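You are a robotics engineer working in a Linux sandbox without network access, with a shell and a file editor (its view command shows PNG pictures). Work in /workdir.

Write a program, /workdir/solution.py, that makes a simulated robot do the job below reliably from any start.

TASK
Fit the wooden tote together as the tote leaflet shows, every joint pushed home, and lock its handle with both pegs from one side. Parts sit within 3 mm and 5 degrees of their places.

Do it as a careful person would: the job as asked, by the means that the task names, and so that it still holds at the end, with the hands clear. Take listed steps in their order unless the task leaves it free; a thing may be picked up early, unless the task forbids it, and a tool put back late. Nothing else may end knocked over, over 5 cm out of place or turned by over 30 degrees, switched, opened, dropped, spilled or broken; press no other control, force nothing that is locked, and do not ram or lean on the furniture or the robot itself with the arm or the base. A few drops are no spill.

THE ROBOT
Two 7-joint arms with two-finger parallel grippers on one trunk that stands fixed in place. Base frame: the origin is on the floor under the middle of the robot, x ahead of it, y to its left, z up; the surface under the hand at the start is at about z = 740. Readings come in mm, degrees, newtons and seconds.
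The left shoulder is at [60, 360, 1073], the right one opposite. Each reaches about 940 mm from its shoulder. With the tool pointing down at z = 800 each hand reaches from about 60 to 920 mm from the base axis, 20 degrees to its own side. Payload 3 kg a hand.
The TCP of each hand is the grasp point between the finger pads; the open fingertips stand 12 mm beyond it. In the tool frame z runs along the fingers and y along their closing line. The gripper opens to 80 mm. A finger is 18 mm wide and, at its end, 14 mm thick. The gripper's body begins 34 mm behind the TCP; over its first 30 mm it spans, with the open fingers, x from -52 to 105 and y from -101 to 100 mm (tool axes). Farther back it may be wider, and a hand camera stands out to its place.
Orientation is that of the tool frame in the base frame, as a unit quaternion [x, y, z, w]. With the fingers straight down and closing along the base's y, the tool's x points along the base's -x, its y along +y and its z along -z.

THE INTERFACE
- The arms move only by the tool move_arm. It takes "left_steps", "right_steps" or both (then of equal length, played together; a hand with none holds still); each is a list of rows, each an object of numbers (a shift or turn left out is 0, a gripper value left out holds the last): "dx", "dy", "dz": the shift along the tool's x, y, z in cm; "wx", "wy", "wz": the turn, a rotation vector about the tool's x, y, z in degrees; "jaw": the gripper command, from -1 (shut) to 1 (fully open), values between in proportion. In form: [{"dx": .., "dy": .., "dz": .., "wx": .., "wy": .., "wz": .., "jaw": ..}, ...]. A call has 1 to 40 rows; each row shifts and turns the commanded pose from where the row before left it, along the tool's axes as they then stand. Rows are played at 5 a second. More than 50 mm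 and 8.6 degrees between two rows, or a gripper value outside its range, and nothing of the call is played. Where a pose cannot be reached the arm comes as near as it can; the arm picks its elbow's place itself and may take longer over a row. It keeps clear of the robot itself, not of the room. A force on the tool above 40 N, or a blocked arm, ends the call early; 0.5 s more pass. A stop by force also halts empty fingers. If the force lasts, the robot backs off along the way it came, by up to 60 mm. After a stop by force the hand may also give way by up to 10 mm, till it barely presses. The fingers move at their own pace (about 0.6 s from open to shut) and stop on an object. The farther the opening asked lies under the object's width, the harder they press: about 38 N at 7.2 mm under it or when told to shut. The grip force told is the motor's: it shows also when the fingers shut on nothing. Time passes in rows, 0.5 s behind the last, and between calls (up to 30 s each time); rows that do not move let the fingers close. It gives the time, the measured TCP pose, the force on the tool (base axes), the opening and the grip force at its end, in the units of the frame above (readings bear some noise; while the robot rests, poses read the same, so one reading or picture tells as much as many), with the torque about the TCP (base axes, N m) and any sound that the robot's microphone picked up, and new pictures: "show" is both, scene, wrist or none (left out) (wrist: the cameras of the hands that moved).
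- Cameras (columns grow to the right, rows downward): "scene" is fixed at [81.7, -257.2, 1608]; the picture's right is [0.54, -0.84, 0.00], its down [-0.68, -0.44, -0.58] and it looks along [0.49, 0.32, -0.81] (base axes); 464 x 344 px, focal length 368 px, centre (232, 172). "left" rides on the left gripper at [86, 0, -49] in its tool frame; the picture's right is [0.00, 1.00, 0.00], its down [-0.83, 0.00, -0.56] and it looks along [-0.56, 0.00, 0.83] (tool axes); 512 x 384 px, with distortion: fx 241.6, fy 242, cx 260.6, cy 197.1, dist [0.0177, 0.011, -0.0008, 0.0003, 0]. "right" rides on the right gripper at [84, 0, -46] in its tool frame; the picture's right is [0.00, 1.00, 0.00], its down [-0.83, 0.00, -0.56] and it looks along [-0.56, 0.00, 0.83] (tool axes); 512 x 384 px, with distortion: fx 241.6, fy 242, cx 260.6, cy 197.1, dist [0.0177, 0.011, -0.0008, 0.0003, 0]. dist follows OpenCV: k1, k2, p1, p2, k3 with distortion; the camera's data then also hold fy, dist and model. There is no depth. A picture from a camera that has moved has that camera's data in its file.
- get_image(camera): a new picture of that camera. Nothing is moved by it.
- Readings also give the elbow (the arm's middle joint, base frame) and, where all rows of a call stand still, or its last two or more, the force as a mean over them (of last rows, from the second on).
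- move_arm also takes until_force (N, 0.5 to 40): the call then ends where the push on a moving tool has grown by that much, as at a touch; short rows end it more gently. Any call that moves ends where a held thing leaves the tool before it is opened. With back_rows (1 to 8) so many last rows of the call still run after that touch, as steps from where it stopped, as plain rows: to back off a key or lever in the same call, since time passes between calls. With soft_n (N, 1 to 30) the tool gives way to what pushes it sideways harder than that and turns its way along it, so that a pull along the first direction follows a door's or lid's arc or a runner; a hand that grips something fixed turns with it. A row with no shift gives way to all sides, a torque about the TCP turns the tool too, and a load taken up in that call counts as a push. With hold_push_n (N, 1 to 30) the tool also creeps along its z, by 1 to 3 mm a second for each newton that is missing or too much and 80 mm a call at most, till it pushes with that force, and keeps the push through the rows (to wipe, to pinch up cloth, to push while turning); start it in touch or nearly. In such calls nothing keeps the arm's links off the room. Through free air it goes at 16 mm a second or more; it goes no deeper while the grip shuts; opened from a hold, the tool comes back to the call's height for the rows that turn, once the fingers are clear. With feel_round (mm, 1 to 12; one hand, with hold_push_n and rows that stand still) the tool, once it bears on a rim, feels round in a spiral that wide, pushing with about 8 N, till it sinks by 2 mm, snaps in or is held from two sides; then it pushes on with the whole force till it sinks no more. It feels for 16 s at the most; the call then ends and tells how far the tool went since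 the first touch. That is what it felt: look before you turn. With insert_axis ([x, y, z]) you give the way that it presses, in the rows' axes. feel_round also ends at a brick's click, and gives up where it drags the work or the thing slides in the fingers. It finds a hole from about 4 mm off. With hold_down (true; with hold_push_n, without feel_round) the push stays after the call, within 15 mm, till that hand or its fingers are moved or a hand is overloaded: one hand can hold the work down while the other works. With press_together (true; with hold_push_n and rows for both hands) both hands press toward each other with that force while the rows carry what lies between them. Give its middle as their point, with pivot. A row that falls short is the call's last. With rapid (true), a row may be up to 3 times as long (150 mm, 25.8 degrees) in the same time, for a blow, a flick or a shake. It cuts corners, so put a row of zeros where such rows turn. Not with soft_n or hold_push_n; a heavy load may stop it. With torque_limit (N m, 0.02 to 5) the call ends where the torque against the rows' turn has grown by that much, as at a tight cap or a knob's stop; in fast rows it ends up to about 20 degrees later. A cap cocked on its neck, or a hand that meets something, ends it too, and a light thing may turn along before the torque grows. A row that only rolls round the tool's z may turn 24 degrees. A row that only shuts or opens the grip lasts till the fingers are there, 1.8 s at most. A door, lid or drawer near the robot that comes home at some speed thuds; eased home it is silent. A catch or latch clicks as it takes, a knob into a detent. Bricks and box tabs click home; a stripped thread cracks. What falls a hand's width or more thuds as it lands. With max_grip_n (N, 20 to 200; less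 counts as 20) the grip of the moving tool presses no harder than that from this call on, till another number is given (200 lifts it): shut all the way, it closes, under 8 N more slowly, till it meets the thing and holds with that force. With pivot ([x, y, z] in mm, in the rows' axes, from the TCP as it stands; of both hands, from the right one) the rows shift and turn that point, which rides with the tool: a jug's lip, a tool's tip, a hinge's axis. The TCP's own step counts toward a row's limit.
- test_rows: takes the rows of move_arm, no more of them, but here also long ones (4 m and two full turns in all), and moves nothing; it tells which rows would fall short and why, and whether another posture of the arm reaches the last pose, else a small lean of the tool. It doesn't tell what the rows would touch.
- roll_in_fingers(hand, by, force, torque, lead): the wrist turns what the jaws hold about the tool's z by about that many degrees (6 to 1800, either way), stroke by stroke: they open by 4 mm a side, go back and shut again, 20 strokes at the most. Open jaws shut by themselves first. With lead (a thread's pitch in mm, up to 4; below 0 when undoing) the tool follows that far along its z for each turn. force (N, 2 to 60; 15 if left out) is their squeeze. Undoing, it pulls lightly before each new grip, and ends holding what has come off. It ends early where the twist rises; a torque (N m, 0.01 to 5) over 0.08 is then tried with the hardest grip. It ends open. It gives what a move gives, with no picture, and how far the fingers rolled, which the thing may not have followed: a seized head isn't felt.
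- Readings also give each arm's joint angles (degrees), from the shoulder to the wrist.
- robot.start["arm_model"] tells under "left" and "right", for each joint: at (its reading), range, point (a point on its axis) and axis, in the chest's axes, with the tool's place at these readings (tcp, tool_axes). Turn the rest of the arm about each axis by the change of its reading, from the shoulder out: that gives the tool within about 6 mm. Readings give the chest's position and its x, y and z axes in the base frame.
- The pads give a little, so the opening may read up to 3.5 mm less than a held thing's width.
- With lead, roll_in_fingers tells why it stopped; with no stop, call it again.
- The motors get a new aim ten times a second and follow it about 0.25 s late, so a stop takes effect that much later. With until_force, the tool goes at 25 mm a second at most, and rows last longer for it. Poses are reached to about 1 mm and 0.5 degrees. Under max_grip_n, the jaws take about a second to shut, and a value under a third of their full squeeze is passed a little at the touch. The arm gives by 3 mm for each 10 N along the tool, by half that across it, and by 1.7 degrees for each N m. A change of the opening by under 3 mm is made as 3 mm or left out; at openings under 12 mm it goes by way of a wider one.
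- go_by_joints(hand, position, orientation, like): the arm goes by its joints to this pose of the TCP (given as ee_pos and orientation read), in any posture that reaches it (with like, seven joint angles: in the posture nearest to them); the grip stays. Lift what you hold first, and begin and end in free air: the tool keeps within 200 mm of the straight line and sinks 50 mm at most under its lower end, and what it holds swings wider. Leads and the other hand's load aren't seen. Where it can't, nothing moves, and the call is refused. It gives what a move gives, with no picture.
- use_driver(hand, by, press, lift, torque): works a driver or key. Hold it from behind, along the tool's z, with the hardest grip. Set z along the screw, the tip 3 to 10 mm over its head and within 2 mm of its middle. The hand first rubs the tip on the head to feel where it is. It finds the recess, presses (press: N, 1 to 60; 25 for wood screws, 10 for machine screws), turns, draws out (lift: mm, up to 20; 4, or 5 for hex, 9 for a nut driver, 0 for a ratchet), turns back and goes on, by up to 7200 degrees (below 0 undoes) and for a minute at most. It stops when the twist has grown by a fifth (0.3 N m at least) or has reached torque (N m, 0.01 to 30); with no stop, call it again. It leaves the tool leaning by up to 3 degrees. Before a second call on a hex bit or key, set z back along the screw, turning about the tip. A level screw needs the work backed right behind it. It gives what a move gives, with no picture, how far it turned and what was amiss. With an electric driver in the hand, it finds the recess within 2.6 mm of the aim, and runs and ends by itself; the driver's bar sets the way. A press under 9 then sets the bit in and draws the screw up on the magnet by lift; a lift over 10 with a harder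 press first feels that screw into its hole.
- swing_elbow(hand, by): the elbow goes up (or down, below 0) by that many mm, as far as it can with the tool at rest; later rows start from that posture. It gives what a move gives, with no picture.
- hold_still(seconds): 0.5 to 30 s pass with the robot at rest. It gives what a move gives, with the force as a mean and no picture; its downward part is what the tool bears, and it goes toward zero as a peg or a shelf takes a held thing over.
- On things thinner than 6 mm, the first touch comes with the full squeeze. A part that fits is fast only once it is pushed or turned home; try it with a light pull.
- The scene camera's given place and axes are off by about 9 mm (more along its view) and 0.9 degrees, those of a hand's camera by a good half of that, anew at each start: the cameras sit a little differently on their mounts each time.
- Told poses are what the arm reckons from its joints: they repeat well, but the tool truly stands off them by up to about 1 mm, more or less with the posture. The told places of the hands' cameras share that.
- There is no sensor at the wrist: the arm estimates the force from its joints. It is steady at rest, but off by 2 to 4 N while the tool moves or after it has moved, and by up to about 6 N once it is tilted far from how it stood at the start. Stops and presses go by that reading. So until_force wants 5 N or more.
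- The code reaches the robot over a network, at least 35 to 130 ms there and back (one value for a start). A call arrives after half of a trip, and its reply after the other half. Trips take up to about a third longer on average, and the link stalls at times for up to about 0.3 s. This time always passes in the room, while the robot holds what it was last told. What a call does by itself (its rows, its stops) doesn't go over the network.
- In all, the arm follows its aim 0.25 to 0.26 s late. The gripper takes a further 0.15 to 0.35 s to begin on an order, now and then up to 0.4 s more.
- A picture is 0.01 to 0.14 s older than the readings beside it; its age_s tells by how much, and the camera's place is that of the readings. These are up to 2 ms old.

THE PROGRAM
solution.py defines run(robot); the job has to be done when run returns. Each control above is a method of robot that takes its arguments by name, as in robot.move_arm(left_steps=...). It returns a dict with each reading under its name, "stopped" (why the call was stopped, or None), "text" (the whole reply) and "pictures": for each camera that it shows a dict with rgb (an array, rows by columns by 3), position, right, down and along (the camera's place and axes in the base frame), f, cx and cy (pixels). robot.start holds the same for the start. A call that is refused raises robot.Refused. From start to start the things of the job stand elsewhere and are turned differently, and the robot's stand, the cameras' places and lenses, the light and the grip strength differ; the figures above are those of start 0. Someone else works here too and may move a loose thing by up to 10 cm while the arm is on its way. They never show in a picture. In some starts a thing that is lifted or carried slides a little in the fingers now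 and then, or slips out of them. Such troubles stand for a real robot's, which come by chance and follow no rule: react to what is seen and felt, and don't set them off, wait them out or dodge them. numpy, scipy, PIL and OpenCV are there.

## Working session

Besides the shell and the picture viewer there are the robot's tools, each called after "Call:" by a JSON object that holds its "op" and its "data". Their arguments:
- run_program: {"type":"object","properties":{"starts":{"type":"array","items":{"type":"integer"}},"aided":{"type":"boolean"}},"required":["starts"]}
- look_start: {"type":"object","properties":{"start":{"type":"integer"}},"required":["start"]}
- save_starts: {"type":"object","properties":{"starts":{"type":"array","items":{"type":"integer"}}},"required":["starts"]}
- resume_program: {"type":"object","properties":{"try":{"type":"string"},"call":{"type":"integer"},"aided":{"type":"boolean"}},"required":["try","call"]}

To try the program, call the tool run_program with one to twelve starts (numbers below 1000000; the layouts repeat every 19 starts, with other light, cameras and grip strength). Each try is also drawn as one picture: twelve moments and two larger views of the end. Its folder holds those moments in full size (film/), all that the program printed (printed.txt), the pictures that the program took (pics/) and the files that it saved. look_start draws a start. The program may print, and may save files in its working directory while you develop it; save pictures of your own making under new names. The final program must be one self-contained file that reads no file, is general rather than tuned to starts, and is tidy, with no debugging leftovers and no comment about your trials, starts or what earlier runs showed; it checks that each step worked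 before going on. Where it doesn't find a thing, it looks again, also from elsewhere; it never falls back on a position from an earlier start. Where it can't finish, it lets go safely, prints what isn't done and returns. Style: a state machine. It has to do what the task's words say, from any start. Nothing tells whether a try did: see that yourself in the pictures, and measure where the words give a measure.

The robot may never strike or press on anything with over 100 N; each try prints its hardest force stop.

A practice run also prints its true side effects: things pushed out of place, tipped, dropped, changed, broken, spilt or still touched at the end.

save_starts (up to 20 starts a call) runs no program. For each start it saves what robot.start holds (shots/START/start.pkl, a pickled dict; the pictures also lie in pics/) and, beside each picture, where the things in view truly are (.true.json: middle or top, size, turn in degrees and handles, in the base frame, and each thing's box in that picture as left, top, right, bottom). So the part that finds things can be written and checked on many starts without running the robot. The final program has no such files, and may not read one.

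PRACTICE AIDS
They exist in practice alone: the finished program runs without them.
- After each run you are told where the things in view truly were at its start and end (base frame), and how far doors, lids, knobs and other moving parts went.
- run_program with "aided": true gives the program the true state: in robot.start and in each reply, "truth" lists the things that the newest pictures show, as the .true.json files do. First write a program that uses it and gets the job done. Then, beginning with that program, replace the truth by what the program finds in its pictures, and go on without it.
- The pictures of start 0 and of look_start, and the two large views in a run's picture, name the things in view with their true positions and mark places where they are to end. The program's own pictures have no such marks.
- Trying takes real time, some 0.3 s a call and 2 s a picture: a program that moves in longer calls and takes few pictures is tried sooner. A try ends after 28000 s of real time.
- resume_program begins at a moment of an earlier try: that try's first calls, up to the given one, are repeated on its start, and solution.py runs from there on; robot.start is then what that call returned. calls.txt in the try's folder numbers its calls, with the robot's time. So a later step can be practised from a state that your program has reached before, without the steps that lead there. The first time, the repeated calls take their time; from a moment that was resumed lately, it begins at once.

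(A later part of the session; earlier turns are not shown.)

View /workdir/tmp/sc_a.png

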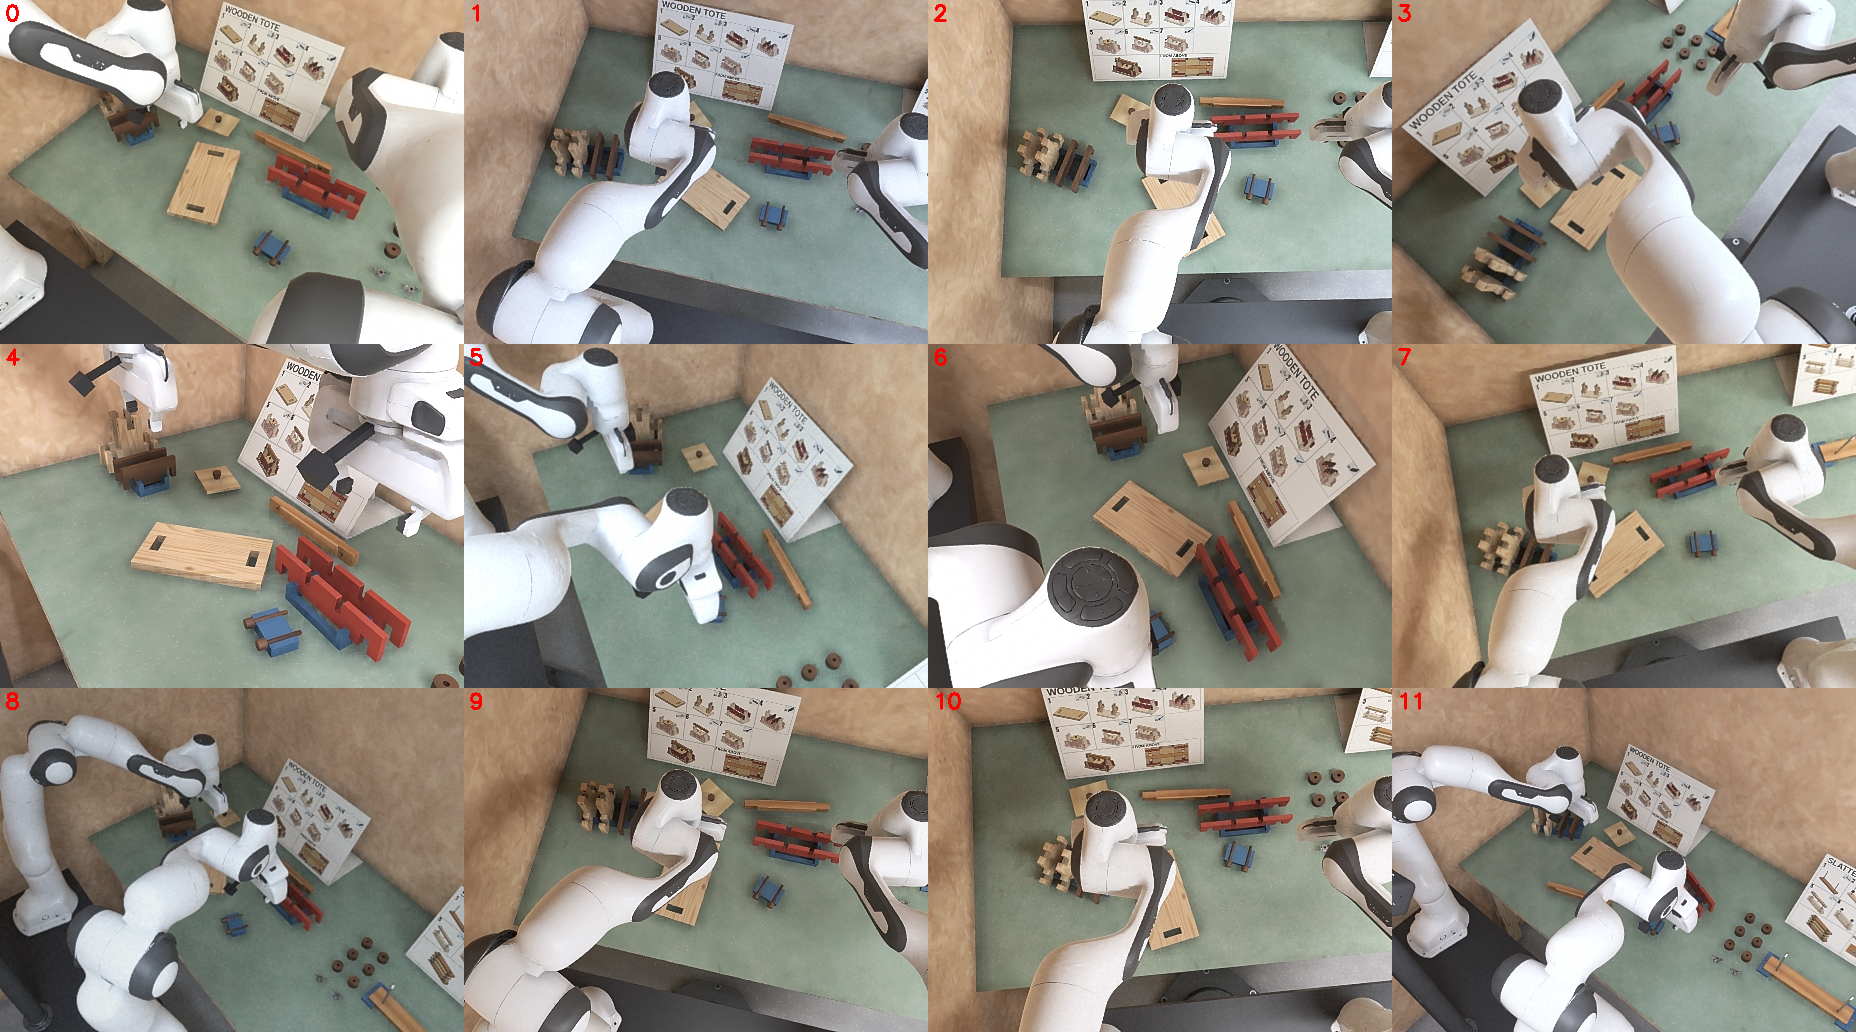

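View /workdir/tmp/sc_b.png

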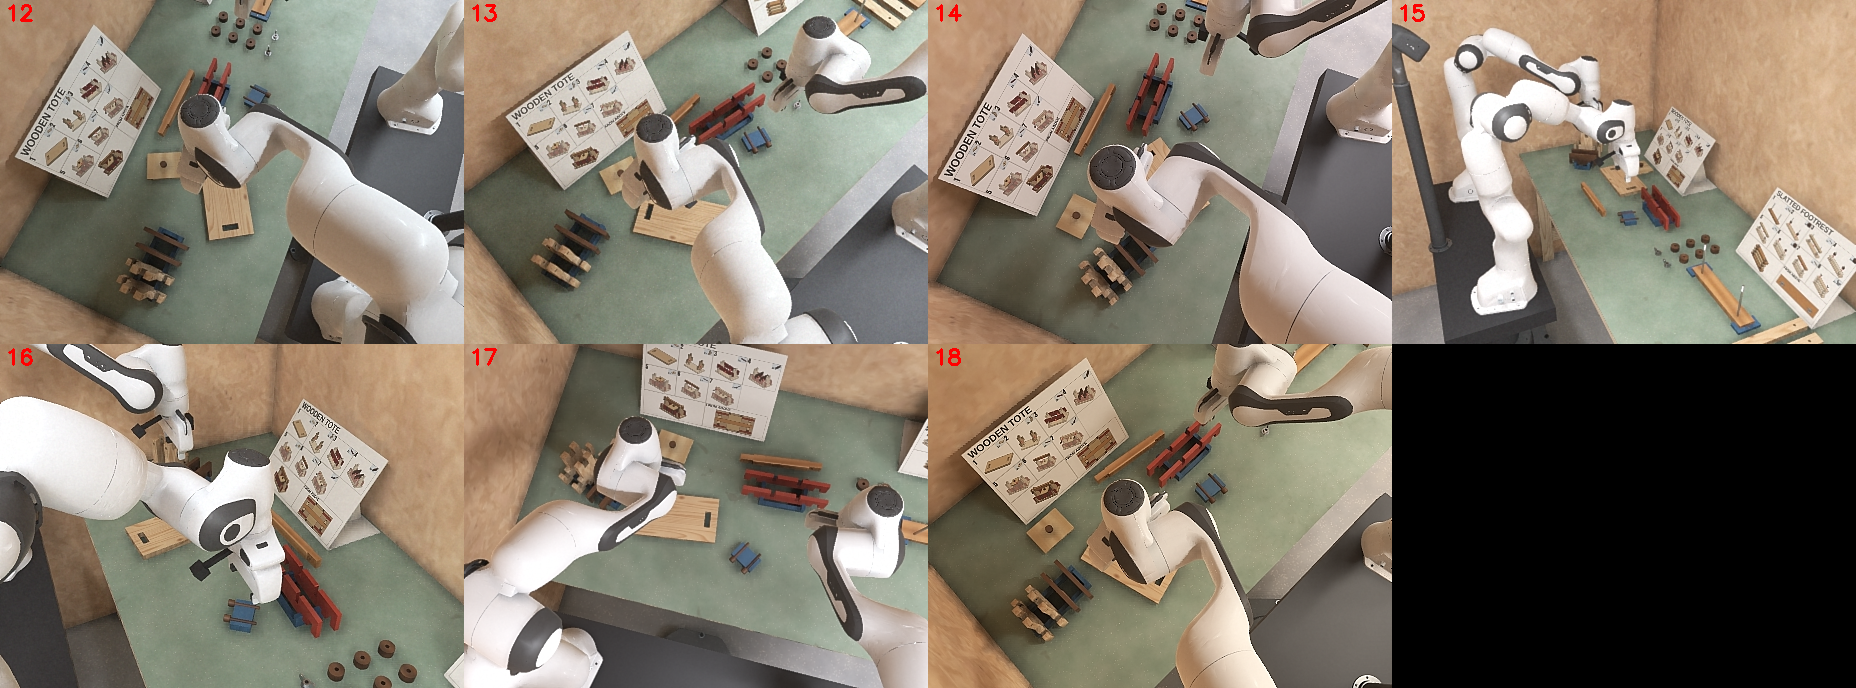

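```bash
cd /workdir; cat > tmp/tab.py <<'E'
import json, pickle, collections
T=collections.defaultdict(list)
for s in range(19):
    seen={}
    for c in ['scene','left','right']:
        d=json.load(open(f'shots/{s}/pics/000_{c}.true.json'))
        for t in d['things']:
            seen[(t['name'],tuple(t['centre']))]=t
    for (n,c),t in sorted(seen.items()):
        T[n].append((s,t['centre'],t['size'],t['yaw'],t['tilt'],t['foot_top_z'],{k:v for k,v in t.items() if k not in('name','centre','size','yaw','tilt','foot_top_z','box')}))
for n,l in T.items():
    if n in('wing nut','round spacer'): l=l[:3]
    print(n)
    for x in l: print('  ',*x)
for s in range(19):
    d=pickle.load(open(f'shots/{s}/start.pkl','rb'))
    print(s,d['left_ee_pos'],d['right_ee_pos'],d['chest position'],d['chest axes'][0],d['arm_model']['left']['point'][0], d['pictures']['left']['f'],d['pictures']['left']['rgb'].shape,d['pictures']['left']['dist'])
E
python3 tmp/tab.py
```

```text
locking peg
   0 [465.0, -149.0, 760.0] [18.0, 18.0, 80.0] 88.0 90 [750.0, 770.0] {}
   0 [466.0, -100.0, 760.0] [18.0, 18.0, 80.0] 88.0 90 [750.0, 770.0] {}
   1 [476.0, -44.0, 760.0] [18.0, 18.0, 80.0] 88.0 90 [750.0, 770.0] {}
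   1 [478.0, 4.0, 760.0] [18.0, 18.0, 80.0] 88.0 90 [750.0, 770.0] {}
   2 [482.0, -37.0, 760.0] [18.0, 18.0, 80.0] 74.0 90 [750.0, 770.0] {}
   2 [496.0, 10.0, 760.0] [18.0, 18.0, 80.0] 74.0 90 [750.0, 770.0] {}
   3 [550.0, -120.0, 760.0] [18.0, 18.0, 80.0] 53.0 90 [750.0, 770.0] {}
   3 [579.0, -81.0, 760.0] [18.0, 18.0, 80.0] 53.0 90 [750.0, 770.0] {}
   4 [546.0, -233.0, 760.0] [18.0, 18.0, 80.0] 79.0 90 [750.0, 770.0] {}
   4 [555.0, -185.0, 760.0] [18.0, 18.0, 80.0] 79.0 90 [750.0, 770.0] {}
   5 [600.0, -154.0, 760.0] [18.0, 18.0, 80.0] 65.0 90 [750.0, 770.0] {}
   5 [621.0, -109.0, 760.0] [18.0, 18.0, 80.0] 65.0 90 [750.0, 770.0] {}
   6 [498.0, -183.0, 760.0] [18.0, 18.0, 80.0] 103.0 90 [750.0, 770.0] {}
   6 [510.0, -231.0, 760.0] [18.0, 18.0, 80.0] 103.0 90 [750.0, 770.0] {}
   7 [460.0, -191.0, 760.0] [18.0, 18.0, 80.0] 81.0 90 [750.0, 770.0] {}
   7 [467.0, -143.0, 760.0] [18.0, 18.0, 80.0] 81.0 90 [750.0, 770.0] {}
   8 [504.0, -128.0, 760.0] [18.0, 18.0, 80.0] 72.0 90 [750.0, 770.0] {}
   8 [519.0, -82.0, 760.0] [18.0, 18.0, 80.0] 72.0 90 [750.0, 770.0] {}
   9 [498.0, -89.0, 760.0] [18.0, 18.0, 80.0] 70.0 90 [750.0, 770.0] {}
   9 [515.0, -43.0, 760.0] [18.0, 18.0, 80.0] 70.0 90 [750.0, 770.0] {}
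   10 [546.0, -101.0, 760.0] [18.0, 18.0, 80.0] 68.0 90 [750.0, 770.0] {}
   10 [565.0, -55.0, 760.0] [18.0, 18.0, 80.0] 68.0 90 [750.0, 770.0] {}
   11 [519.0, -197.0, 760.0] [18.0, 18.0, 80.0] 97.0 90 [750.0, 770.0] {}
   11 [525.0, -246.0, 760.0] [18.0, 18.0, 80.0] 97.0 90 [750.0, 770.0] {}
   12 [527.0, -211.0, 760.0] [18.0, 18.0, 80.0] 83.0 90 [750.0, 770.0] {}
   12 [533.0, -162.0, 760.0] [18.0, 18.0, 80.0] 83.0 90 [750.0, 770.0] {}
   13 [551.0, -205.0, 760.0] [18.0, 18.0, 80.0] 72.0 90 [750.0, 770.0] {}
   13 [566.0, -158.0, 760.0] [18.0, 18.0, 80.0] 72.0 90 [750.0, 770.0] {}
   14 [509.0, -174.0, 760.0] [18.0, 18.0, 80.0] 57.0 90 [750.0, 770.0] {}
   14 [536.0, -133.0, 760.0] [18.0, 18.0, 80.0] 57.0 90 [750.0, 770.0] {}
   15 [587.0, -157.0, 760.0] [18.0, 18.0, 80.0] 79.0 90 [750.0, 770.0] {}
   15 [597.0, -109.0, 760.0] [18.0, 18.0, 80.0] 79.0 90 [750.0, 770.0] {}
   16 [550.0, -126.0, 760.0] [18.0, 18.0, 80.0] 52.0 90 [750.0, 770.0] {}
   16 [580.0, -87.0, 760.0] [18.0, 18.0, 80.0] 52.0 90 [750.0, 770.0] {}
   17 [439.0, -93.0, 760.0] [18.0, 18.0, 80.0] 59.0 90 [750.0, 770.0] {}
   17 [464.0, -51.0, 760.0] [18.0, 18.0, 80.0] 59.0 90 [750.0, 770.0] {}
   18 [540.0, -134.0, 760.0] [18.0, 18.0, 80.0] 86.0 90 [750.0, 770.0] {}
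   18 [543.0, -85.0, 760.0] [18.0, 18.0, 80.0] 86.0 90 [750.0, 770.0] {}
round spacer
   0 [632.0, -385.0, 750.0] [36.0, 36.0, 20.0] 90.0 0 [740.0, 760.0] {}
   0 [702.0, -385.0, 750.0] [36.0, 36.0, 20.0] 90.0 0 [740.0, 760.0] {}
   1 [632.0, -355.0, 750.0] [36.0, 36.0, 20.0] 90.0 0 [740.0, 760.0] {}
short board stand
   0 [677.0, -137.0, 758.0] [100.0, 144.0, 36.0] 3.0 0 [740.0, 776.0] {}
   3 [684.0, -155.0, 758.0] [100.0, 144.0, 36.0] -1.0 0 [740.0, 776.0] {}
   4 [676.0, -222.0, 758.0] [100.0, 144.0, 36.0] -1.0 0 [740.0, 776.0] {}
   5 [734.0, -27.0, 758.0] [100.0, 144.0, 36.0] 6.0 0 [740.0, 776.0] {}
   7 [681.0, -188.0, 758.0] [100.0, 144.0, 36.0] 7.0 0 [740.0, 776.0] {}
   8 [722.0, -153.0, 758.0] [100.0, 144.0, 36.0] -1.0 0 [740.0, 776.0] {}
   9 [667.0, -120.0, 758.0] [100.0, 144.0, 36.0] 0.0 0 [740.0, 776.0] {}
   13 [678.0, -164.0, 758.0] [100.0, 144.0, 36.0] -6.0 0 [740.0, 776.0] {}
   14 [675.0, -162.0, 758.0] [100.0, 144.0, 36.0] 2.0 0 [740.0, 776.0] {}
   15 [731.0, -155.0, 758.0] [100.0, 144.0, 36.0] -3.0 0 [740.0, 776.0] {}
   16 [721.0, -117.0, 758.0] [100.0, 144.0, 36.0] -2.0 0 [740.0, 776.0] {}
   18 [680.0, -129.0, 758.0] [100.0, 144.0, 36.0] 2.0 0 [740.0, 776.0] {}
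tote divider
   0 [572.0, 420.0, 788.0] [140.0, 12.0, 56.0] -26.0 0 [760.0, 816.0] {}
   0 [595.0, 465.0, 788.0] [140.0, 12.0, 56.0] -26.0 0 [760.0, 816.0] {}
   1 [538.0, 554.0, 788.0] [140.0, 12.0, 56.0] 6.0 0 [760.0, 816.0] {}
   1 [543.0, 505.0, 788.0] [140.0, 12.0, 56.0] 6.0 0 [760.0, 816.0] {}
   2 [552.0, 508.0, 788.0] [140.0, 12.0, 56.0] -21.0 0 [760.0, 816.0] {}
   2 [570.0, 554.0, 788.0] [140.0, 12.0, 56.0] -21.0 0 [760.0, 816.0] {}
   3 [674.0, 444.0, 788.0] [140.0, 12.0, 56.0] 11.0 0 [760.0, 816.0] {}
   3 [683.0, 394.0, 788.0] [140.0, 12.0, 56.0] 11.0 0 [760.0, 816.0] {}
   4 [585.0, 337.0, 788.0] [140.0, 12.0, 56.0] 0.0 0 [760.0, 816.0] {}
   4 [586.0, 387.0, 788.0] [140.0, 12.0, 56.0] 0.0 0 [760.0, 816.0] {}
   5 [616.0, 426.0, 788.0] [140.0, 12.0, 56.0] -21.0 0 [760.0, 816.0] {}
   5 [634.0, 473.0, 788.0] [140.0, 12.0, 56.0] -21.0 0 [760.0, 816.0] {}
   6 [582.0, 351.0, 788.0] [140.0, 12.0, 56.0] 0.0 0 [760.0, 816.0] {}
   6 [583.0, 301.0, 788.0] [140.0, 12.0, 56.0] 0.0 0 [760.0, 816.0] {}
   7 [517.0, 314.0, 788.0] [140.0, 12.0, 56.0] -33.0 0 [760.0, 816.0] {}
   7 [544.0, 356.0, 788.0] [140.0, 12.0, 56.0] -33.0 0 [760.0, 816.0] {}
   8 [595.0, 369.0, 788.0] [140.0, 12.0, 56.0] -19.0 0 [760.0, 816.0] {}
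   8 [612.0, 416.0, 788.0] [140.0, 12.0, 56.0] -19.0 0 [760.0, 816.0] {}
   9 [647.0, 408.0, 788.0] [140.0, 12.0, 56.0] 5.0 0 [760.0, 816.0] {}
   9 [652.0, 358.0, 788.0] [140.0, 12.0, 56.0] 5.0 0 [760.0, 816.0] {}
   10 [520.0, 313.0, 788.0] [140.0, 12.0, 56.0] -26.0 0 [760.0, 816.0] {}
   10 [542.0, 358.0, 788.0] [140.0, 12.0, 56.0] -26.0 0 [760.0, 816.0] {}
   11 [654.0, 343.0, 788.0] [140.0, 12.0, 56.0] 26.0 0 [760.0, 816.0] {}
   11 [676.0, 298.0, 788.0] [140.0, 12.0, 56.0] 26.0 0 [760.0, 816.0] {}
   12 [600.0, 375.0, 788.0] [140.0, 12.0, 56.0] -2.0 0 [760.0, 816.0] {}
   12 [601.0, 425.0, 788.0] [140.0, 12.0, 56.0] -2.0 0 [760.0, 816.0] {}
   13 [678.0, 436.0, 788.0] [140.0, 12.0, 56.0] 18.0 0 [760.0, 816.0] {}
   13 [693.0, 388.0, 788.0] [140.0, 12.0, 56.0] 18.0 0 [760.0, 816.0] {}
   14 [530.0, 280.0, 788.0] [140.0, 12.0, 56.0] -25.0 0 [760.0, 816.0] {}
   14 [551.0, 325.0, 788.0] [140.0, 12.0, 56.0] -25.0 0 [760.0, 816.0] {}
   15 [565.0, 371.0, 788.0] [140.0, 12.0, 56.0] -33.0 0 [760.0, 816.0] {}
   15 [592.0, 413.0, 788.0] [140.0, 12.0, 56.0] -33.0 0 [760.0, 816.0] {}
   16 [650.0, 487.0, 788.0] [140.0, 12.0, 56.0] 31.0 0 [760.0, 816.0] {}
   16 [676.0, 444.0, 788.0] [140.0, 12.0, 56.0] 31.0 0 [760.0, 816.0] {}
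   17 [551.0, 361.0, 788.0] [140.0, 12.0, 56.0] -23.0 0 [760.0, 816.0] {}
   17 [570.0, 408.0, 788.0] [140.0, 12.0, 56.0] -23.0 0 [760.0, 816.0] {}
   18 [608.0, 424.0, 788.0] [140.0, 12.0, 56.0] 2.0 0 [760.0, 816.0] {}
   18 [610.0, 374.0, 788.0] [140.0, 12.0, 56.0] 2.0 0 [760.0, 816.0] {}
tote end
   0 [618.0, 511.0, 819.0] [140.0, 18.0, 152.0] -26.0 0 [743.0, 895.0] {}
   0 [641.0, 558.0, 819.0] [140.0, 18.0, 152.0] -26.0 0 [743.0, 895.0] {}
   1 [528.0, 658.0, 819.0] [140.0, 18.0, 152.0] 6.0 0 [743.0, 895.0] {}
   1 [533.0, 606.0, 819.0] [140.0, 18.0, 152.0] 6.0 0 [743.0, 895.0] {}
   2 [589.0, 603.0, 819.0] [140.0, 18.0, 152.0] -21.0 0 [743.0, 895.0] {}
   2 [607.0, 651.0, 819.0] [140.0, 18.0, 152.0] -21.0 0 [743.0, 895.0] {}
   3 [655.0, 546.0, 819.0] [140.0, 18.0, 152.0] 11.0 0 [743.0, 895.0] {}
   3 [665.0, 495.0, 819.0] [140.0, 18.0, 152.0] 11.0 0 [743.0, 895.0] {}
   4 [586.0, 439.0, 819.0] [140.0, 18.0, 152.0] 0.0 0 [743.0, 895.0] {}
   4 [586.0, 491.0, 819.0] [140.0, 18.0, 152.0] 0.0 0 [743.0, 895.0] {}
   5 [653.0, 521.0, 819.0] [140.0, 18.0, 152.0] -21.0 0 [743.0, 895.0] {}
   5 [672.0, 570.0, 819.0] [140.0, 18.0, 152.0] -21.0 0 [743.0, 895.0] {}
   6 [582.0, 403.0, 819.0] [140.0, 18.0, 152.0] 0.0 0 [743.0, 895.0] {}
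   6 [582.0, 455.0, 819.0] [140.0, 18.0, 152.0] 0.0 0 [743.0, 895.0] {}
   7 [572.0, 400.0, 819.0] [140.0, 18.0, 152.0] -33.0 0 [743.0, 895.0] {}
   7 [600.0, 444.0, 819.0] [140.0, 18.0, 152.0] -33.0 0 [743.0, 895.0] {}
   8 [629.0, 465.0, 819.0] [140.0, 18.0, 152.0] -19.0 0 [743.0, 895.0] {}
   8 [646.0, 514.0, 819.0] [140.0, 18.0, 152.0] -19.0 0 [743.0, 895.0] {}
   9 [639.0, 511.0, 819.0] [140.0, 18.0, 152.0] 5.0 0 [743.0, 895.0] {}
   9 [643.0, 460.0, 819.0] [140.0, 18.0, 152.0] 5.0 0 [743.0, 895.0] {}
   10 [565.0, 404.0, 819.0] [140.0, 18.0, 152.0] -26.0 0 [743.0, 895.0] {}
   10 [587.0, 451.0, 819.0] [140.0, 18.0, 152.0] -26.0 0 [743.0, 895.0] {}
   11 [609.0, 436.0, 819.0] [140.0, 18.0, 152.0] 26.0 0 [743.0, 895.0] {}
   11 [631.0, 389.0, 819.0] [140.0, 18.0, 152.0] 26.0 0 [743.0, 895.0] {}
   12 [603.0, 477.0, 819.0] [140.0, 18.0, 152.0] -2.0 0 [743.0, 895.0] {}
   12 [605.0, 529.0, 819.0] [140.0, 18.0, 152.0] -2.0 0 [743.0, 895.0] {}
   13 [646.0, 535.0, 819.0] [140.0, 18.0, 152.0] 18.0 0 [743.0, 895.0] {}
   13 [662.0, 486.0, 819.0] [140.0, 18.0, 152.0] 18.0 0 [743.0, 895.0] {}
   14 [573.0, 372.0, 819.0] [140.0, 18.0, 152.0] -25.0 0 [743.0, 895.0] {}
   14 [596.0, 419.0, 819.0] [140.0, 18.0, 152.0] -25.0 0 [743.0, 895.0] {}
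   15 [620.0, 457.0, 819.0] [140.0, 18.0, 152.0] -33.0 0 [743.0, 895.0] {}
   15 [648.0, 501.0, 819.0] [140.0, 18.0, 152.0] -33.0 0 [743.0, 895.0] {}
   16 [597.0, 576.0, 819.0] [140.0, 18.0, 152.0] 31.0 0 [743.0, 895.0] {}
   16 [624.0, 532.0, 819.0] [140.0, 18.0, 152.0] 31.0 0 [743.0, 895.0] {}
   17 [590.0, 456.0, 819.0] [140.0, 18.0, 152.0] -23.0 0 [743.0, 895.0] {}
   17 [610.0, 503.0, 819.0] [140.0, 18.0, 152.0] -23.0 0 [743.0, 895.0] {}
   18 [604.0, 528.0, 819.0] [140.0, 18.0, 152.0] 2.0 0 [743.0, 895.0] {}
   18 [606.0, 476.0, 819.0] [140.0, 18.0, 152.0] 2.0 0 [743.0, 895.0] {}
tote floor
   0 [545.0, 138.0, 749.0] [260.0, 140.0, 18.0] -162.0 0 [740.0, 758.0] {}
   1 [518.0, 209.0, 749.0] [260.0, 140.0, 18.0] 64.0 0 [740.0, 758.0] {}
   2 [440.0, 216.0, 749.0] [260.0, 140.0, 18.0] 27.0 0 [740.0, 758.0] {}
   3 [594.0, 193.0, 749.0] [260.0, 140.0, 18.0] -85.0 0 [740.0, 758.0] {}
   4 [561.0, 33.0, 749.0] [260.0, 140.0, 18.0] -47.0 0 [740.0, 758.0] {}
   5 [585.0, 161.0, 749.0] [260.0, 140.0, 18.0] 29.0 0 [740.0, 758.0] {}
   6 [584.0, 42.0, 749.0] [260.0, 140.0, 18.0] 123.0 0 [740.0, 758.0] {}
   7 [499.0, 98.0, 749.0] [260.0, 140.0, 18.0] -66.0 0 [740.0, 758.0] {}
   8 [600.0, 164.0, 749.0] [260.0, 140.0, 18.0] 47.0 0 [740.0, 758.0] {}
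   9 [495.0, 185.0, 749.0] [260.0, 140.0, 18.0] -5.0 0 [740.0, 758.0] {}
   10 [455.0, 156.0, 749.0] [260.0, 140.0, 18.0] 11.0 0 [740.0, 758.0] {}
   11 [624.0, 83.0, 749.0] [260.0, 140.0, 18.0] -89.0 0 [740.0, 758.0] {}
   12 [491.0, 181.0, 749.0] [260.0, 140.0, 18.0] -59.0 0 [740.0, 758.0] {}
   13 [529.0, 172.0, 749.0] [260.0, 140.0, 18.0] -146.0 0 [740.0, 758.0] {}
   14 [528.0, 81.0, 749.0] [260.0, 140.0, 18.0] 147.0 0 [740.0, 758.0] {}
   15 [700.0, 171.0, 749.0] [260.0, 140.0, 18.0] -90.0 0 [740.0, 758.0] {}
   16 [530.0, 275.0, 749.0] [260.0, 140.0, 18.0] 6.0 0 [740.0, 758.0] {}
   17 [527.0, 167.0, 749.0] [260.0, 140.0, 18.0] 97.0 0 [740.0, 758.0] {}
   18 [546.0, 217.0, 749.0] [260.0, 140.0, 18.0] -164.0 0 [740.0, 758.0] {}
tote handle
   0 [776.0, -18.0, 755.0] [260.0, 26.0, 30.0] 90.0 0 [740.0, 770.0] {}
   1 [800.0, -78.0, 755.0] [260.0, 26.0, 30.0] 84.0 0 [740.0, 770.0] {}
   2 [761.0, 24.0, 755.0] [260.0, 26.0, 30.0] -93.0 0 [740.0, 770.0] {}
   3 [793.0, -31.0, 755.0] [260.0, 26.0, 30.0] -92.0 0 [740.0, 770.0] {}
   4 [798.0, -22.0, 755.0] [260.0, 26.0, 30.0] -88.0 0 [740.0, 770.0] {}
   5 [851.0, -106.0, 755.0] [260.0, 26.0, 30.0] 86.0 0 [740.0, 770.0] {}
   6 [790.0, -91.0, 755.0] [260.0, 26.0, 30.0] -91.0 0 [740.0, 770.0] {}
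   7 [789.0, -90.0, 755.0] [260.0, 26.0, 30.0] -90.0 0 [740.0, 770.0] {}
   8 [818.0, -38.0, 755.0] [260.0, 26.0, 30.0] -89.0 0 [740.0, 770.0] {}
   9 [784.0, -69.0, 755.0] [260.0, 26.0, 30.0] 100.0 0 [740.0, 770.0] {}
   10 [757.0, 54.0, 755.0] [260.0, 26.0, 30.0] -93.0 0 [740.0, 770.0] {}
   11 [444.0, 66.0, 755.0] [260.0, 26.0, 30.0] -70.0 0 [740.0, 770.0] {}
   12 [778.0, -58.0, 755.0] [260.0, 26.0, 30.0] 90.0 0 [740.0, 770.0] {}
   13 [792.0, -25.0, 755.0] [260.0, 26.0, 30.0] -85.0 0 [740.0, 770.0] {}
   14 [815.0, -31.0, 755.0] [260.0, 26.0, 30.0] -92.0 0 [740.0, 770.0] {}
   15 [503.0, 61.0, 755.0] [260.0, 26.0, 30.0] -88.0 0 [740.0, 770.0] {}
   16 [826.0, 92.0, 755.0] [260.0, 26.0, 30.0] -86.0 0 [740.0, 770.0] {}
   17 [781.0, -116.0, 755.0] [260.0, 26.0, 30.0] -83.0 0 [740.0, 770.0] {}
   18 [790.0, -4.0, 755.0] [260.0, 26.0, 30.0] -96.0 0 [740.0, 770.0] {}
tote lid
   0 [759.0, 242.0, 756.0] [88.0, 112.0, 33.0] 6.0 0 [740.0, 773.0] {}
   1 [749.0, 299.0, 756.0] [88.0, 112.0, 33.0] -45.0 0 [740.0, 773.0] {}
   2 [736.0, 364.0, 756.0] [88.0, 112.0, 33.0] -28.0 0 [740.0, 773.0] {}
   3 [744.0, 260.0, 756.0] [88.0, 112.0, 33.0] -3.0 0 [740.0, 773.0] {}
   4 [742.0, 276.0, 756.0] [88.0, 112.0, 33.0] -13.0 0 [740.0, 773.0] {}
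   5 [810.0, 394.0, 756.0] [88.0, 112.0, 33.0] 179.0 0 [740.0, 773.0] {}
   6 [779.0, 177.0, 756.0] [88.0, 112.0, 33.0] 2.0 0 [740.0, 773.0] {}
   7 [745.0, 122.0, 756.0] [88.0, 112.0, 33.0] 60.0 0 [740.0, 773.0] {}
   8 [805.0, 346.0, 756.0] [88.0, 112.0, 33.0] -5.0 0 [740.0, 773.0] {}
   9 [757.0, 163.0, 756.0] [88.0, 112.0, 33.0] -33.0 0 [740.0, 773.0] {}
   10 [776.0, 339.0, 756.0] [88.0, 112.0, 33.0] 10.0 0 [740.0, 773.0] {}
   11 [774.0, 142.0, 756.0] [88.0, 112.0, 33.0] -17.0 0 [740.0, 773.0] {}
   12 [719.0, 165.0, 756.0] [88.0, 112.0, 33.0] -64.0 0 [740.0, 773.0] {}
   13 [761.0, 211.0, 756.0] [88.0, 112.0, 33.0] -13.0 0 [740.0, 773.0] {}
   14 [739.0, 274.0, 756.0] [88.0, 112.0, 33.0] -4.0 0 [740.0, 773.0] {}
   15 [832.0, 240.0, 756.0] [88.0, 112.0, 33.0] 0.0 0 [740.0, 773.0] {}
   16 [768.0, 334.0, 756.0] [88.0, 112.0, 33.0] -98.0 0 [740.0, 773.0] {}
   17 [754.0, 235.0, 756.0] [88.0, 112.0, 33.0] -6.0 0 [740.0, 773.0] {}
   18 [779.0, 329.0, 756.0] [88.0, 112.0, 33.0] 1.0 0 [740.0, 773.0] {}
tote side
   0 [651.0, -138.0, 788.0] [260.0, 12.0, 56.0] -87.0 0 [760.0, 816.0] {}
   0 [703.0, -136.0, 788.0] [260.0, 12.0, 56.0] -87.0 0 [760.0, 816.0] {}
   1 [645.0, -41.0, 788.0] [260.0, 12.0, 56.0] -88.0 0 [760.0, 816.0] {}
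   1 [697.0, -39.0, 788.0] [260.0, 12.0, 56.0] -88.0 0 [760.0, 816.0] {}
   2 [644.0, -5.0, 788.0] [260.0, 12.0, 56.0] -88.0 0 [760.0, 816.0] {}
   2 [696.0, -4.0, 788.0] [260.0, 12.0, 56.0] -88.0 0 [760.0, 816.0] {}
   3 [658.0, -154.0, 788.0] [260.0, 12.0, 56.0] -91.0 0 [760.0, 816.0] {}
   3 [710.0, -155.0, 788.0] [260.0, 12.0, 56.0] -91.0 0 [760.0, 816.0] {}
   4 [650.0, -221.0, 788.0] [260.0, 12.0, 56.0] -91.0 0 [760.0, 816.0] {}
   4 [702.0, -222.0, 788.0] [260.0, 12.0, 56.0] -91.0 0 [760.0, 816.0] {}
   5 [708.0, -29.0, 788.0] [260.0, 12.0, 56.0] -84.0 0 [760.0, 816.0] {}
   5 [760.0, -24.0, 788.0] [260.0, 12.0, 56.0] -84.0 0 [760.0, 816.0] {}
   6 [668.0, -197.0, 788.0] [260.0, 12.0, 56.0] -86.0 0 [760.0, 816.0] {}
   6 [720.0, -194.0, 788.0] [260.0, 12.0, 56.0] -86.0 0 [760.0, 816.0] {}
   7 [655.0, -191.0, 788.0] [260.0, 12.0, 56.0] -83.0 0 [760.0, 816.0] {}
   7 [707.0, -185.0, 788.0] [260.0, 12.0, 56.0] -83.0 0 [760.0, 816.0] {}
   8 [696.0, -153.0, 788.0] [260.0, 12.0, 56.0] -91.0 0 [760.0, 816.0] {}
   8 [748.0, -154.0, 788.0] [260.0, 12.0, 56.0] -91.0 0 [760.0, 816.0] {}
   9 [641.0, -120.0, 788.0] [260.0, 12.0, 56.0] -90.0 0 [760.0, 816.0] {}
   9 [693.0, -120.0, 788.0] [260.0, 12.0, 56.0] -90.0 0 [760.0, 816.0] {}
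   10 [645.0, -103.0, 788.0] [260.0, 12.0, 56.0] -90.0 0 [760.0, 816.0] {}
   10 [697.0, -102.0, 788.0] [260.0, 12.0, 56.0] -90.0 0 [760.0, 816.0] {}
   11 [700.0, -224.0, 788.0] [260.0, 12.0, 56.0] -112.0 0 [760.0, 816.0] {}
   11 [748.0, -243.0, 788.0] [260.0, 12.0, 56.0] -112.0 0 [760.0, 816.0] {}
   12 [649.0, -110.0, 788.0] [260.0, 12.0, 56.0] -87.0 0 [760.0, 816.0] {}
   12 [700.0, -107.0, 788.0] [260.0, 12.0, 56.0] -87.0 0 [760.0, 816.0] {}
   13 [652.0, -161.0, 788.0] [260.0, 12.0, 56.0] -96.0 0 [760.0, 816.0] {}
   13 [704.0, -167.0, 788.0] [260.0, 12.0, 56.0] -96.0 0 [760.0, 816.0] {}
   14 [649.0, -163.0, 788.0] [260.0, 12.0, 56.0] -88.0 0 [760.0, 816.0] {}
   14 [701.0, -162.0, 788.0] [260.0, 12.0, 56.0] -88.0 0 [760.0, 816.0] {}
   15 [705.0, -154.0, 788.0] [260.0, 12.0, 56.0] -93.0 0 [760.0, 816.0] {}
   15 [757.0, -156.0, 788.0] [260.0, 12.0, 56.0] -93.0 0 [760.0, 816.0] {}
   16 [695.0, -116.0, 788.0] [260.0, 12.0, 56.0] -92.0 0 [760.0, 816.0] {}
   16 [747.0, -118.0, 788.0] [260.0, 12.0, 56.0] -92.0 0 [760.0, 816.0] {}
   17 [658.0, -145.0, 788.0] [260.0, 12.0, 56.0] -87.0 0 [760.0, 816.0] {}
   17 [710.0, -142.0, 788.0] [260.0, 12.0, 56.0] -87.0 0 [760.0, 816.0] {}
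   18 [654.0, -130.0, 788.0] [260.0, 12.0, 56.0] -88.0 0 [760.0, 816.0] {}
   18 [706.0, -129.0, 788.0] [260.0, 12.0, 56.0] -88.0 0 [760.0, 816.0] {}
wing nut
   0 [559.0, -455.0, 752.0] [40.0, 24.0, 24.0] 110.0 0 [740.0, 764.0] {}
   0 [559.0, -380.0, 752.0] [40.0, 24.0, 24.0] 110.0 0 [740.0, 764.0] {}
   1 [559.0, -355.0, 752.0] [40.0, 24.0, 24.0] 110.0 0 [740.0, 764.0] {}
peg rest
   1 [480.0, -20.0, 750.0] [80.0, 50.0, 21.0] -92.0 0 [740.0, 761.0] {}
   2 [492.0, -15.0, 750.0] [80.0, 50.0, 21.0] -106.0 0 [740.0, 761.0] {}
   3 [567.0, -103.0, 750.0] [80.0, 50.0, 21.0] -127.0 0 [740.0, 761.0] {}
   4 [554.0, -210.0, 750.0] [80.0, 50.0, 21.0] -101.0 0 [740.0, 761.0] {}
   5 [613.0, -133.0, 750.0] [80.0, 50.0, 21.0] -115.0 0 [740.0, 761.0] {}
   6 [507.0, -207.0, 750.0] [80.0, 50.0, 21.0] -77.0 0 [740.0, 761.0] {}
   7 [466.0, -167.0, 750.0] [80.0, 50.0, 21.0] -99.0 0 [740.0, 761.0] {}
   8 [514.0, -106.0, 750.0] [80.0, 50.0, 21.0] -108.0 0 [740.0, 761.0] {}
   10 [558.0, -79.0, 750.0] [80.0, 50.0, 21.0] -112.0 0 [740.0, 761.0] {}
   11 [525.0, -221.0, 750.0] [80.0, 50.0, 21.0] -83.0 0 [740.0, 761.0] {}
   12 [533.0, -187.0, 750.0] [80.0, 50.0, 21.0] -97.0 0 [740.0, 761.0] {}
   13 [562.0, -183.0, 750.0] [80.0, 50.0, 21.0] -108.0 0 [740.0, 761.0] {}
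   14 [525.0, -155.0, 750.0] [80.0, 50.0, 21.0] -123.0 0 [740.0, 761.0] {}
   15 [595.0, -133.0, 750.0] [80.0, 50.0, 21.0] -101.0 0 [740.0, 761.0] {}
   16 [568.0, -108.0, 750.0] [80.0, 50.0, 21.0] -128.0 0 [740.0, 761.0] {}
   17 [454.0, -73.0, 750.0] [80.0, 50.0, 21.0] -121.0 0 [740.0, 761.0] {}
   18 [544.0, -110.0, 750.0] [80.0, 50.0, 21.0] -94.0 0 [740.0, 761.0] {}
tote leaflet
   3 [947.0, 184.0, 873.0] [420.0, 193.0, 265.0] -91.0 0 [740.0, 1005.0] {}
   6 [941.0, 110.0, 873.0] [420.0, 193.0, 265.0] -90.0 0 [740.0, 1005.0] {}
   8 [989.0, 31.0, 873.0] [420.0, 193.0, 265.0] -90.0 0 [740.0, 1005.0] {}
long board stand
   6 [582.0, 378.0, 758.0] [202.0, 80.0, 36.0] -90.0 0 [740.0, 776.0] {}
   7 [558.0, 379.0, 758.0] [202.0, 80.0, 36.0] -123.0 0 [740.0, 776.0] {}
   8 [620.0, 441.0, 758.0] [202.0, 80.0, 36.0] -109.0 0 [740.0, 776.0] {}
   10 [554.0, 382.0, 758.0] [202.0, 80.0, 36.0] -116.0 0 [740.0, 776.0] {}
   11 [642.0, 367.0, 758.0] [202.0, 80.0, 36.0] -64.0 0 [740.0, 776.0] {}
   14 [563.0, 349.0, 758.0] [202.0, 80.0, 36.0] -115.0 0 [740.0, 776.0] {}
   17 [581.0, 432.0, 758.0] [202.0, 80.0, 36.0] -113.0 0 [740.0, 776.0] {}
0 [523.5, 225.1, 986.1] [590.1, -283.5, 1058.2] [-0.1, 0.0, 1073.0] [1.0, 0.0, 0.0] [60.0, 360.0, 0.0] 241.6 (384, 512, 3) [ 0.0177  0.011  -0.0008  0.0003  0.    ]
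1 [491.3, 292.7, 1088.6] [526.1, -196.7, 1059.1] [-0.1, 0.1, 1073.0] [1.0, 0.0004, 0.0] [60.0, 360.0, 0.0] 241.6 (384, 512, 3) [ 0.0177  0.011  -0.0008  0.0003  0.    ]
2 [560.2, 260.4, 1038.7] [566.7, -173.4, 1017.6] [0.0, 0.0, 1073.0] [1.0, 0.0, 0.0] [60.0, 360.0, 0.0] 241.6 (384, 512, 3) [ 0.0177  0.011  -0.0008  0.0003  0.    ]
3 [649.6, 211.4, 1008.9] [494.1, -220.8, 1003.6] [-0.2, -0.0, 1073.0] [1.0, 0.0, 0.0] [60.0, 360.0, 0.0] 241.6 (384, 512, 3) [ 0.0177  0.011  -0.0008  0.0003  0.    ]
4 [477.6, 83.9, 1050.2] [559.9, -345.0, 1080.1] [0.2, 0.1, 1072.8] [1.0, 0.0004, 0.0] [60.0, 360.0, 0.0] 241.6 (384, 512, 3) [ 0.0177  0.011  -0.0008  0.0003  0.    ]
5 [496.3, 218.4, 1034.0] [511.3, -199.9, 1020.4] [-0.1, 0.0, 1072.9] [1.0, 0.0, 0.0] [60.0, 360.0, 0.0] 241.6 (384, 512, 3) [ 0.0177  0.011  -0.0008  0.0003  0.    ]
6 [636.4, 183.2, 985.8] [423.2, -312.3, 1050.7] [0.1, 0.0, 1073.0] [1.0, 0.0004, 0.0] [60.0, 360.0, 0.0] 241.6 (384, 512, 3) [ 0.0177  0.011  -0.0008  0.0003  0.    ]
7 [596.1, 204.6, 995.4] [557.0, -268.8, 1027.6] [0.1, 0.2, 1073.1] [1.0, 0.0004, 0.0] [60.0, 360.0, 0.0] 241.6 (384, 512, 3) [ 0.0177  0.011  -0.0008  0.0003  0.    ]
8 [649.9, 233.4, 985.7] [509.8, -207.1, 1079.6] [-0.0, 0.2, 1073.1] [1.0, 0.0004, 0.0] [60.0, 360.0, 0.0] 241.6 (384, 512, 3) [ 0.0177  0.011  -0.0008  0.0003  0.    ]
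9 [551.9, 196.0, 1019.6] [605.4, -249.8, 1028.5] [-0.0, 0.1, 1072.9] [1.0, 0.0004, 0.0] [60.0, 360.0, 0.0] 241.6 (384, 512, 3) [ 0.0177  0.011  -0.0008  0.0003  0.    ]
10 [548.9, 239.2, 1058.9] [528.0, -247.4, 1055.4] [0.1, -0.0, 1073.0] [1.0, 0.0, 0.0] [60.0, 360.0, 0.0] 241.6 (384, 512, 3) [ 0.0177  0.011  -0.0008  0.0003  0.    ]
11 [560.9, 165.6, 1033.9] [422.1, -324.7, 1051.2] [-0.0, 0.1, 1073.0] [1.0, 0.0004, 0.0] [60.0, 360.0, 0.0] 241.6 (384, 512, 3) [ 0.0177  0.011  -0.0008  0.0003  0.    ]
12 [547.4, 151.0, 984.4] [616.6, -313.3, 1027.1] [0.2, -0.0, 1073.0] [1.0, 0.0004, 0.0] [60.0, 360.0, 0.0] 241.6 (384, 512, 3) [ 0.0177  0.011  -0.0008  0.0003  0.    ]
13 [554.1, 202.7, 1050.3] [520.0, -244.2, 996.1] [0.1, -0.0, 1073.1] [1.0, 0.0004, 0.0] [60.0, 360.0, 0.0] 241.6 (384, 512, 3) [ 0.0177  0.011  -0.0008  0.0003  0.    ]
14 [569.3, 204.3, 1016.4] [516.2, -244.0, 988.7] [0.1, 0.2, 1073.0] [1.0, 0.0004, 0.0] [60.0, 360.0, 0.0] 241.6 (384, 512, 3) [ 0.0177  0.011  -0.0008  0.0003  0.    ]
15 [550.2, 187.0, 1081.7] [520.3, -232.6, 1048.5] [0.1, 0.0, 1073.2] [1.0, 0.0, 0.0] [60.0, 360.0, 0.0] 241.6 (384, 512, 3) [ 0.0177  0.011  -0.0008  0.0003  0.    ]
16 [557.2, 299.1, 1012.9] [517.5, -202.0, 986.2] [0.1, -0.0, 1073.1] [1.0, 0.0004, 0.0] [60.0, 360.0, 0.0] 241.6 (384, 512, 3) [ 0.0177  0.011  -0.0008  0.0003  0.    ]
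17 [553.7, 239.6, 997.9] [511.6, -271.4, 1028.8] [-0.0, -0.0, 1072.9] [1.0, 0.0, 0.0] [60.0, 360.0, 0.0] 241.6 (384, 512, 3) [ 0.0177  0.011  -0.0008  0.0003  0.    ]
18 [515.6, 218.5, 1085.8] [635.4, -212.3, 1006.6] [-0.1, -0.1, 1073.1] [1.0, 0.0004, 0.0] [60.0, 360.0, 0.0] 241.6 (384, 512, 3) [ 0.0177  0.011  -0.0008  0.0003  0.    ]
```

```bash
cd /workdir; mkdir -p dev; cat > dev/base.py <<'E'
import numpy as np, cv2, pickle, time, json, os
from scipy.spatial.transform import Rotation as Rot

def down(yaw=0.0, pitch=0.0, roll=0.0):
    """tool down; yaw about base z; pitch>0 tilts the fingers forward (away from the camera side)"""
    R0 = np.array([[-1,0,0],[0,1,0],[0,0,-1.]])
    return Rot.from_euler('z',yaw,degrees=True).as_matrix() @ Rot.from_euler('y',-pitch,degrees=True).as_matrix() @ Rot.from_euler('x',roll,degrees=True).as_matrix() @ R0

class H:
    def __init__(s, robot):
        s.r=robot; s.last=robot.start; s.n=0; s.shots=[]
    def pose(s,h):
        return np.array(s.last[h+'_ee_pos'],float), Rot.from_quat(s.last[h+'_orientation']).as_matrix()
    def rows(s,p0,R0,p1,R1,step=40,ang=8,jaw=None):
        rv=Rot.from_matrix(R0.T@R1).as_rotvec(degrees=True)
        n=max(1,int(np.ceil(max(np.linalg.norm(p1-p0)/step,np.linalg.norm(rv)/ang))))
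        out=[];R=R0.copy()
        for i in range(n):
            d=R.T@(p1-p0)/n/10
            row=dict(dx=d[0],dy=d[1],dz=d[2],wx=rv[0]/n,wy=rv[1]/n,wz=rv[2]/n)
            if jaw is not None: row['jaw']=jaw
            out.append({k:float(v) for k,v in row.items()})
            R=R@Rot.from_rotvec(rv/n,degrees=True).as_matrix()
        return out
    def go(s,h,p,R=None,step=40,ang=8,jaw=None,**kw):
        p0,R0=s.pose(h)
        if R is None: R=R0
        rows=s.rows(p0,R0,np.array(p,float),R,step,ang,jaw)
        for i in range(0,len(rows),40):
            s.last=s.r.move_arm(**{h+'_steps':rows[i:i+40]},**kw)
        p1,R1=s.pose(h)
        print('go',h,np.round(p,1),'err',np.round(p1-p,1),np.round(Rot.from_matrix(R1@R.T).as_rotvec(degrees=True),2),s.last['stopped'],s.last[h+'_force'],s.last[h+'_joint angles'],s.last['time_s'])
        return s.last
    def snap(s,cam,tag=''):
        r=s.r.get_image(camera=cam)
        d={k:v for k,v in r.items()}
        d['tag']=tag; d['cam']=cam
        s.shots.append(d)
        return d
    def cam_go(s,h,cpos,R,**kw):
        off=np.array([86,0,-49.]) if h=='left' else np.array([84,0,-46.])
        return s.go(h,np.array(cpos,float)-R@off,R,**kw)
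    def save(s,name='shots.pkl'):
        pickle.dump(s.shots,open(name,'wb'))
E
cat > dev/e1.py <<'E'
def run(robot):
    h=H(robot)
    print(os.getcwd(), [a for a in dir(robot) if not a.startswith('_')])
    print(robot.start.get('truth'))
    for i,(c,pitch) in enumerate([((640,110,1020),30),((720,190,1010),32),((720,30,1010),32),((720,110,930),30)]):
        R=down(0,pitch)
        h.cam_go('left',c,R)
        if i==0: print(h.last['text'])
        d=h.snap('left','leaf')
        if i==0: print({k:v for k,v in d.items() if k!='pictures'})
    h.snap('scene')
    h.save()
E
cat dev/base.py dev/e1.py > solution.py
```

```text
(no output)
```

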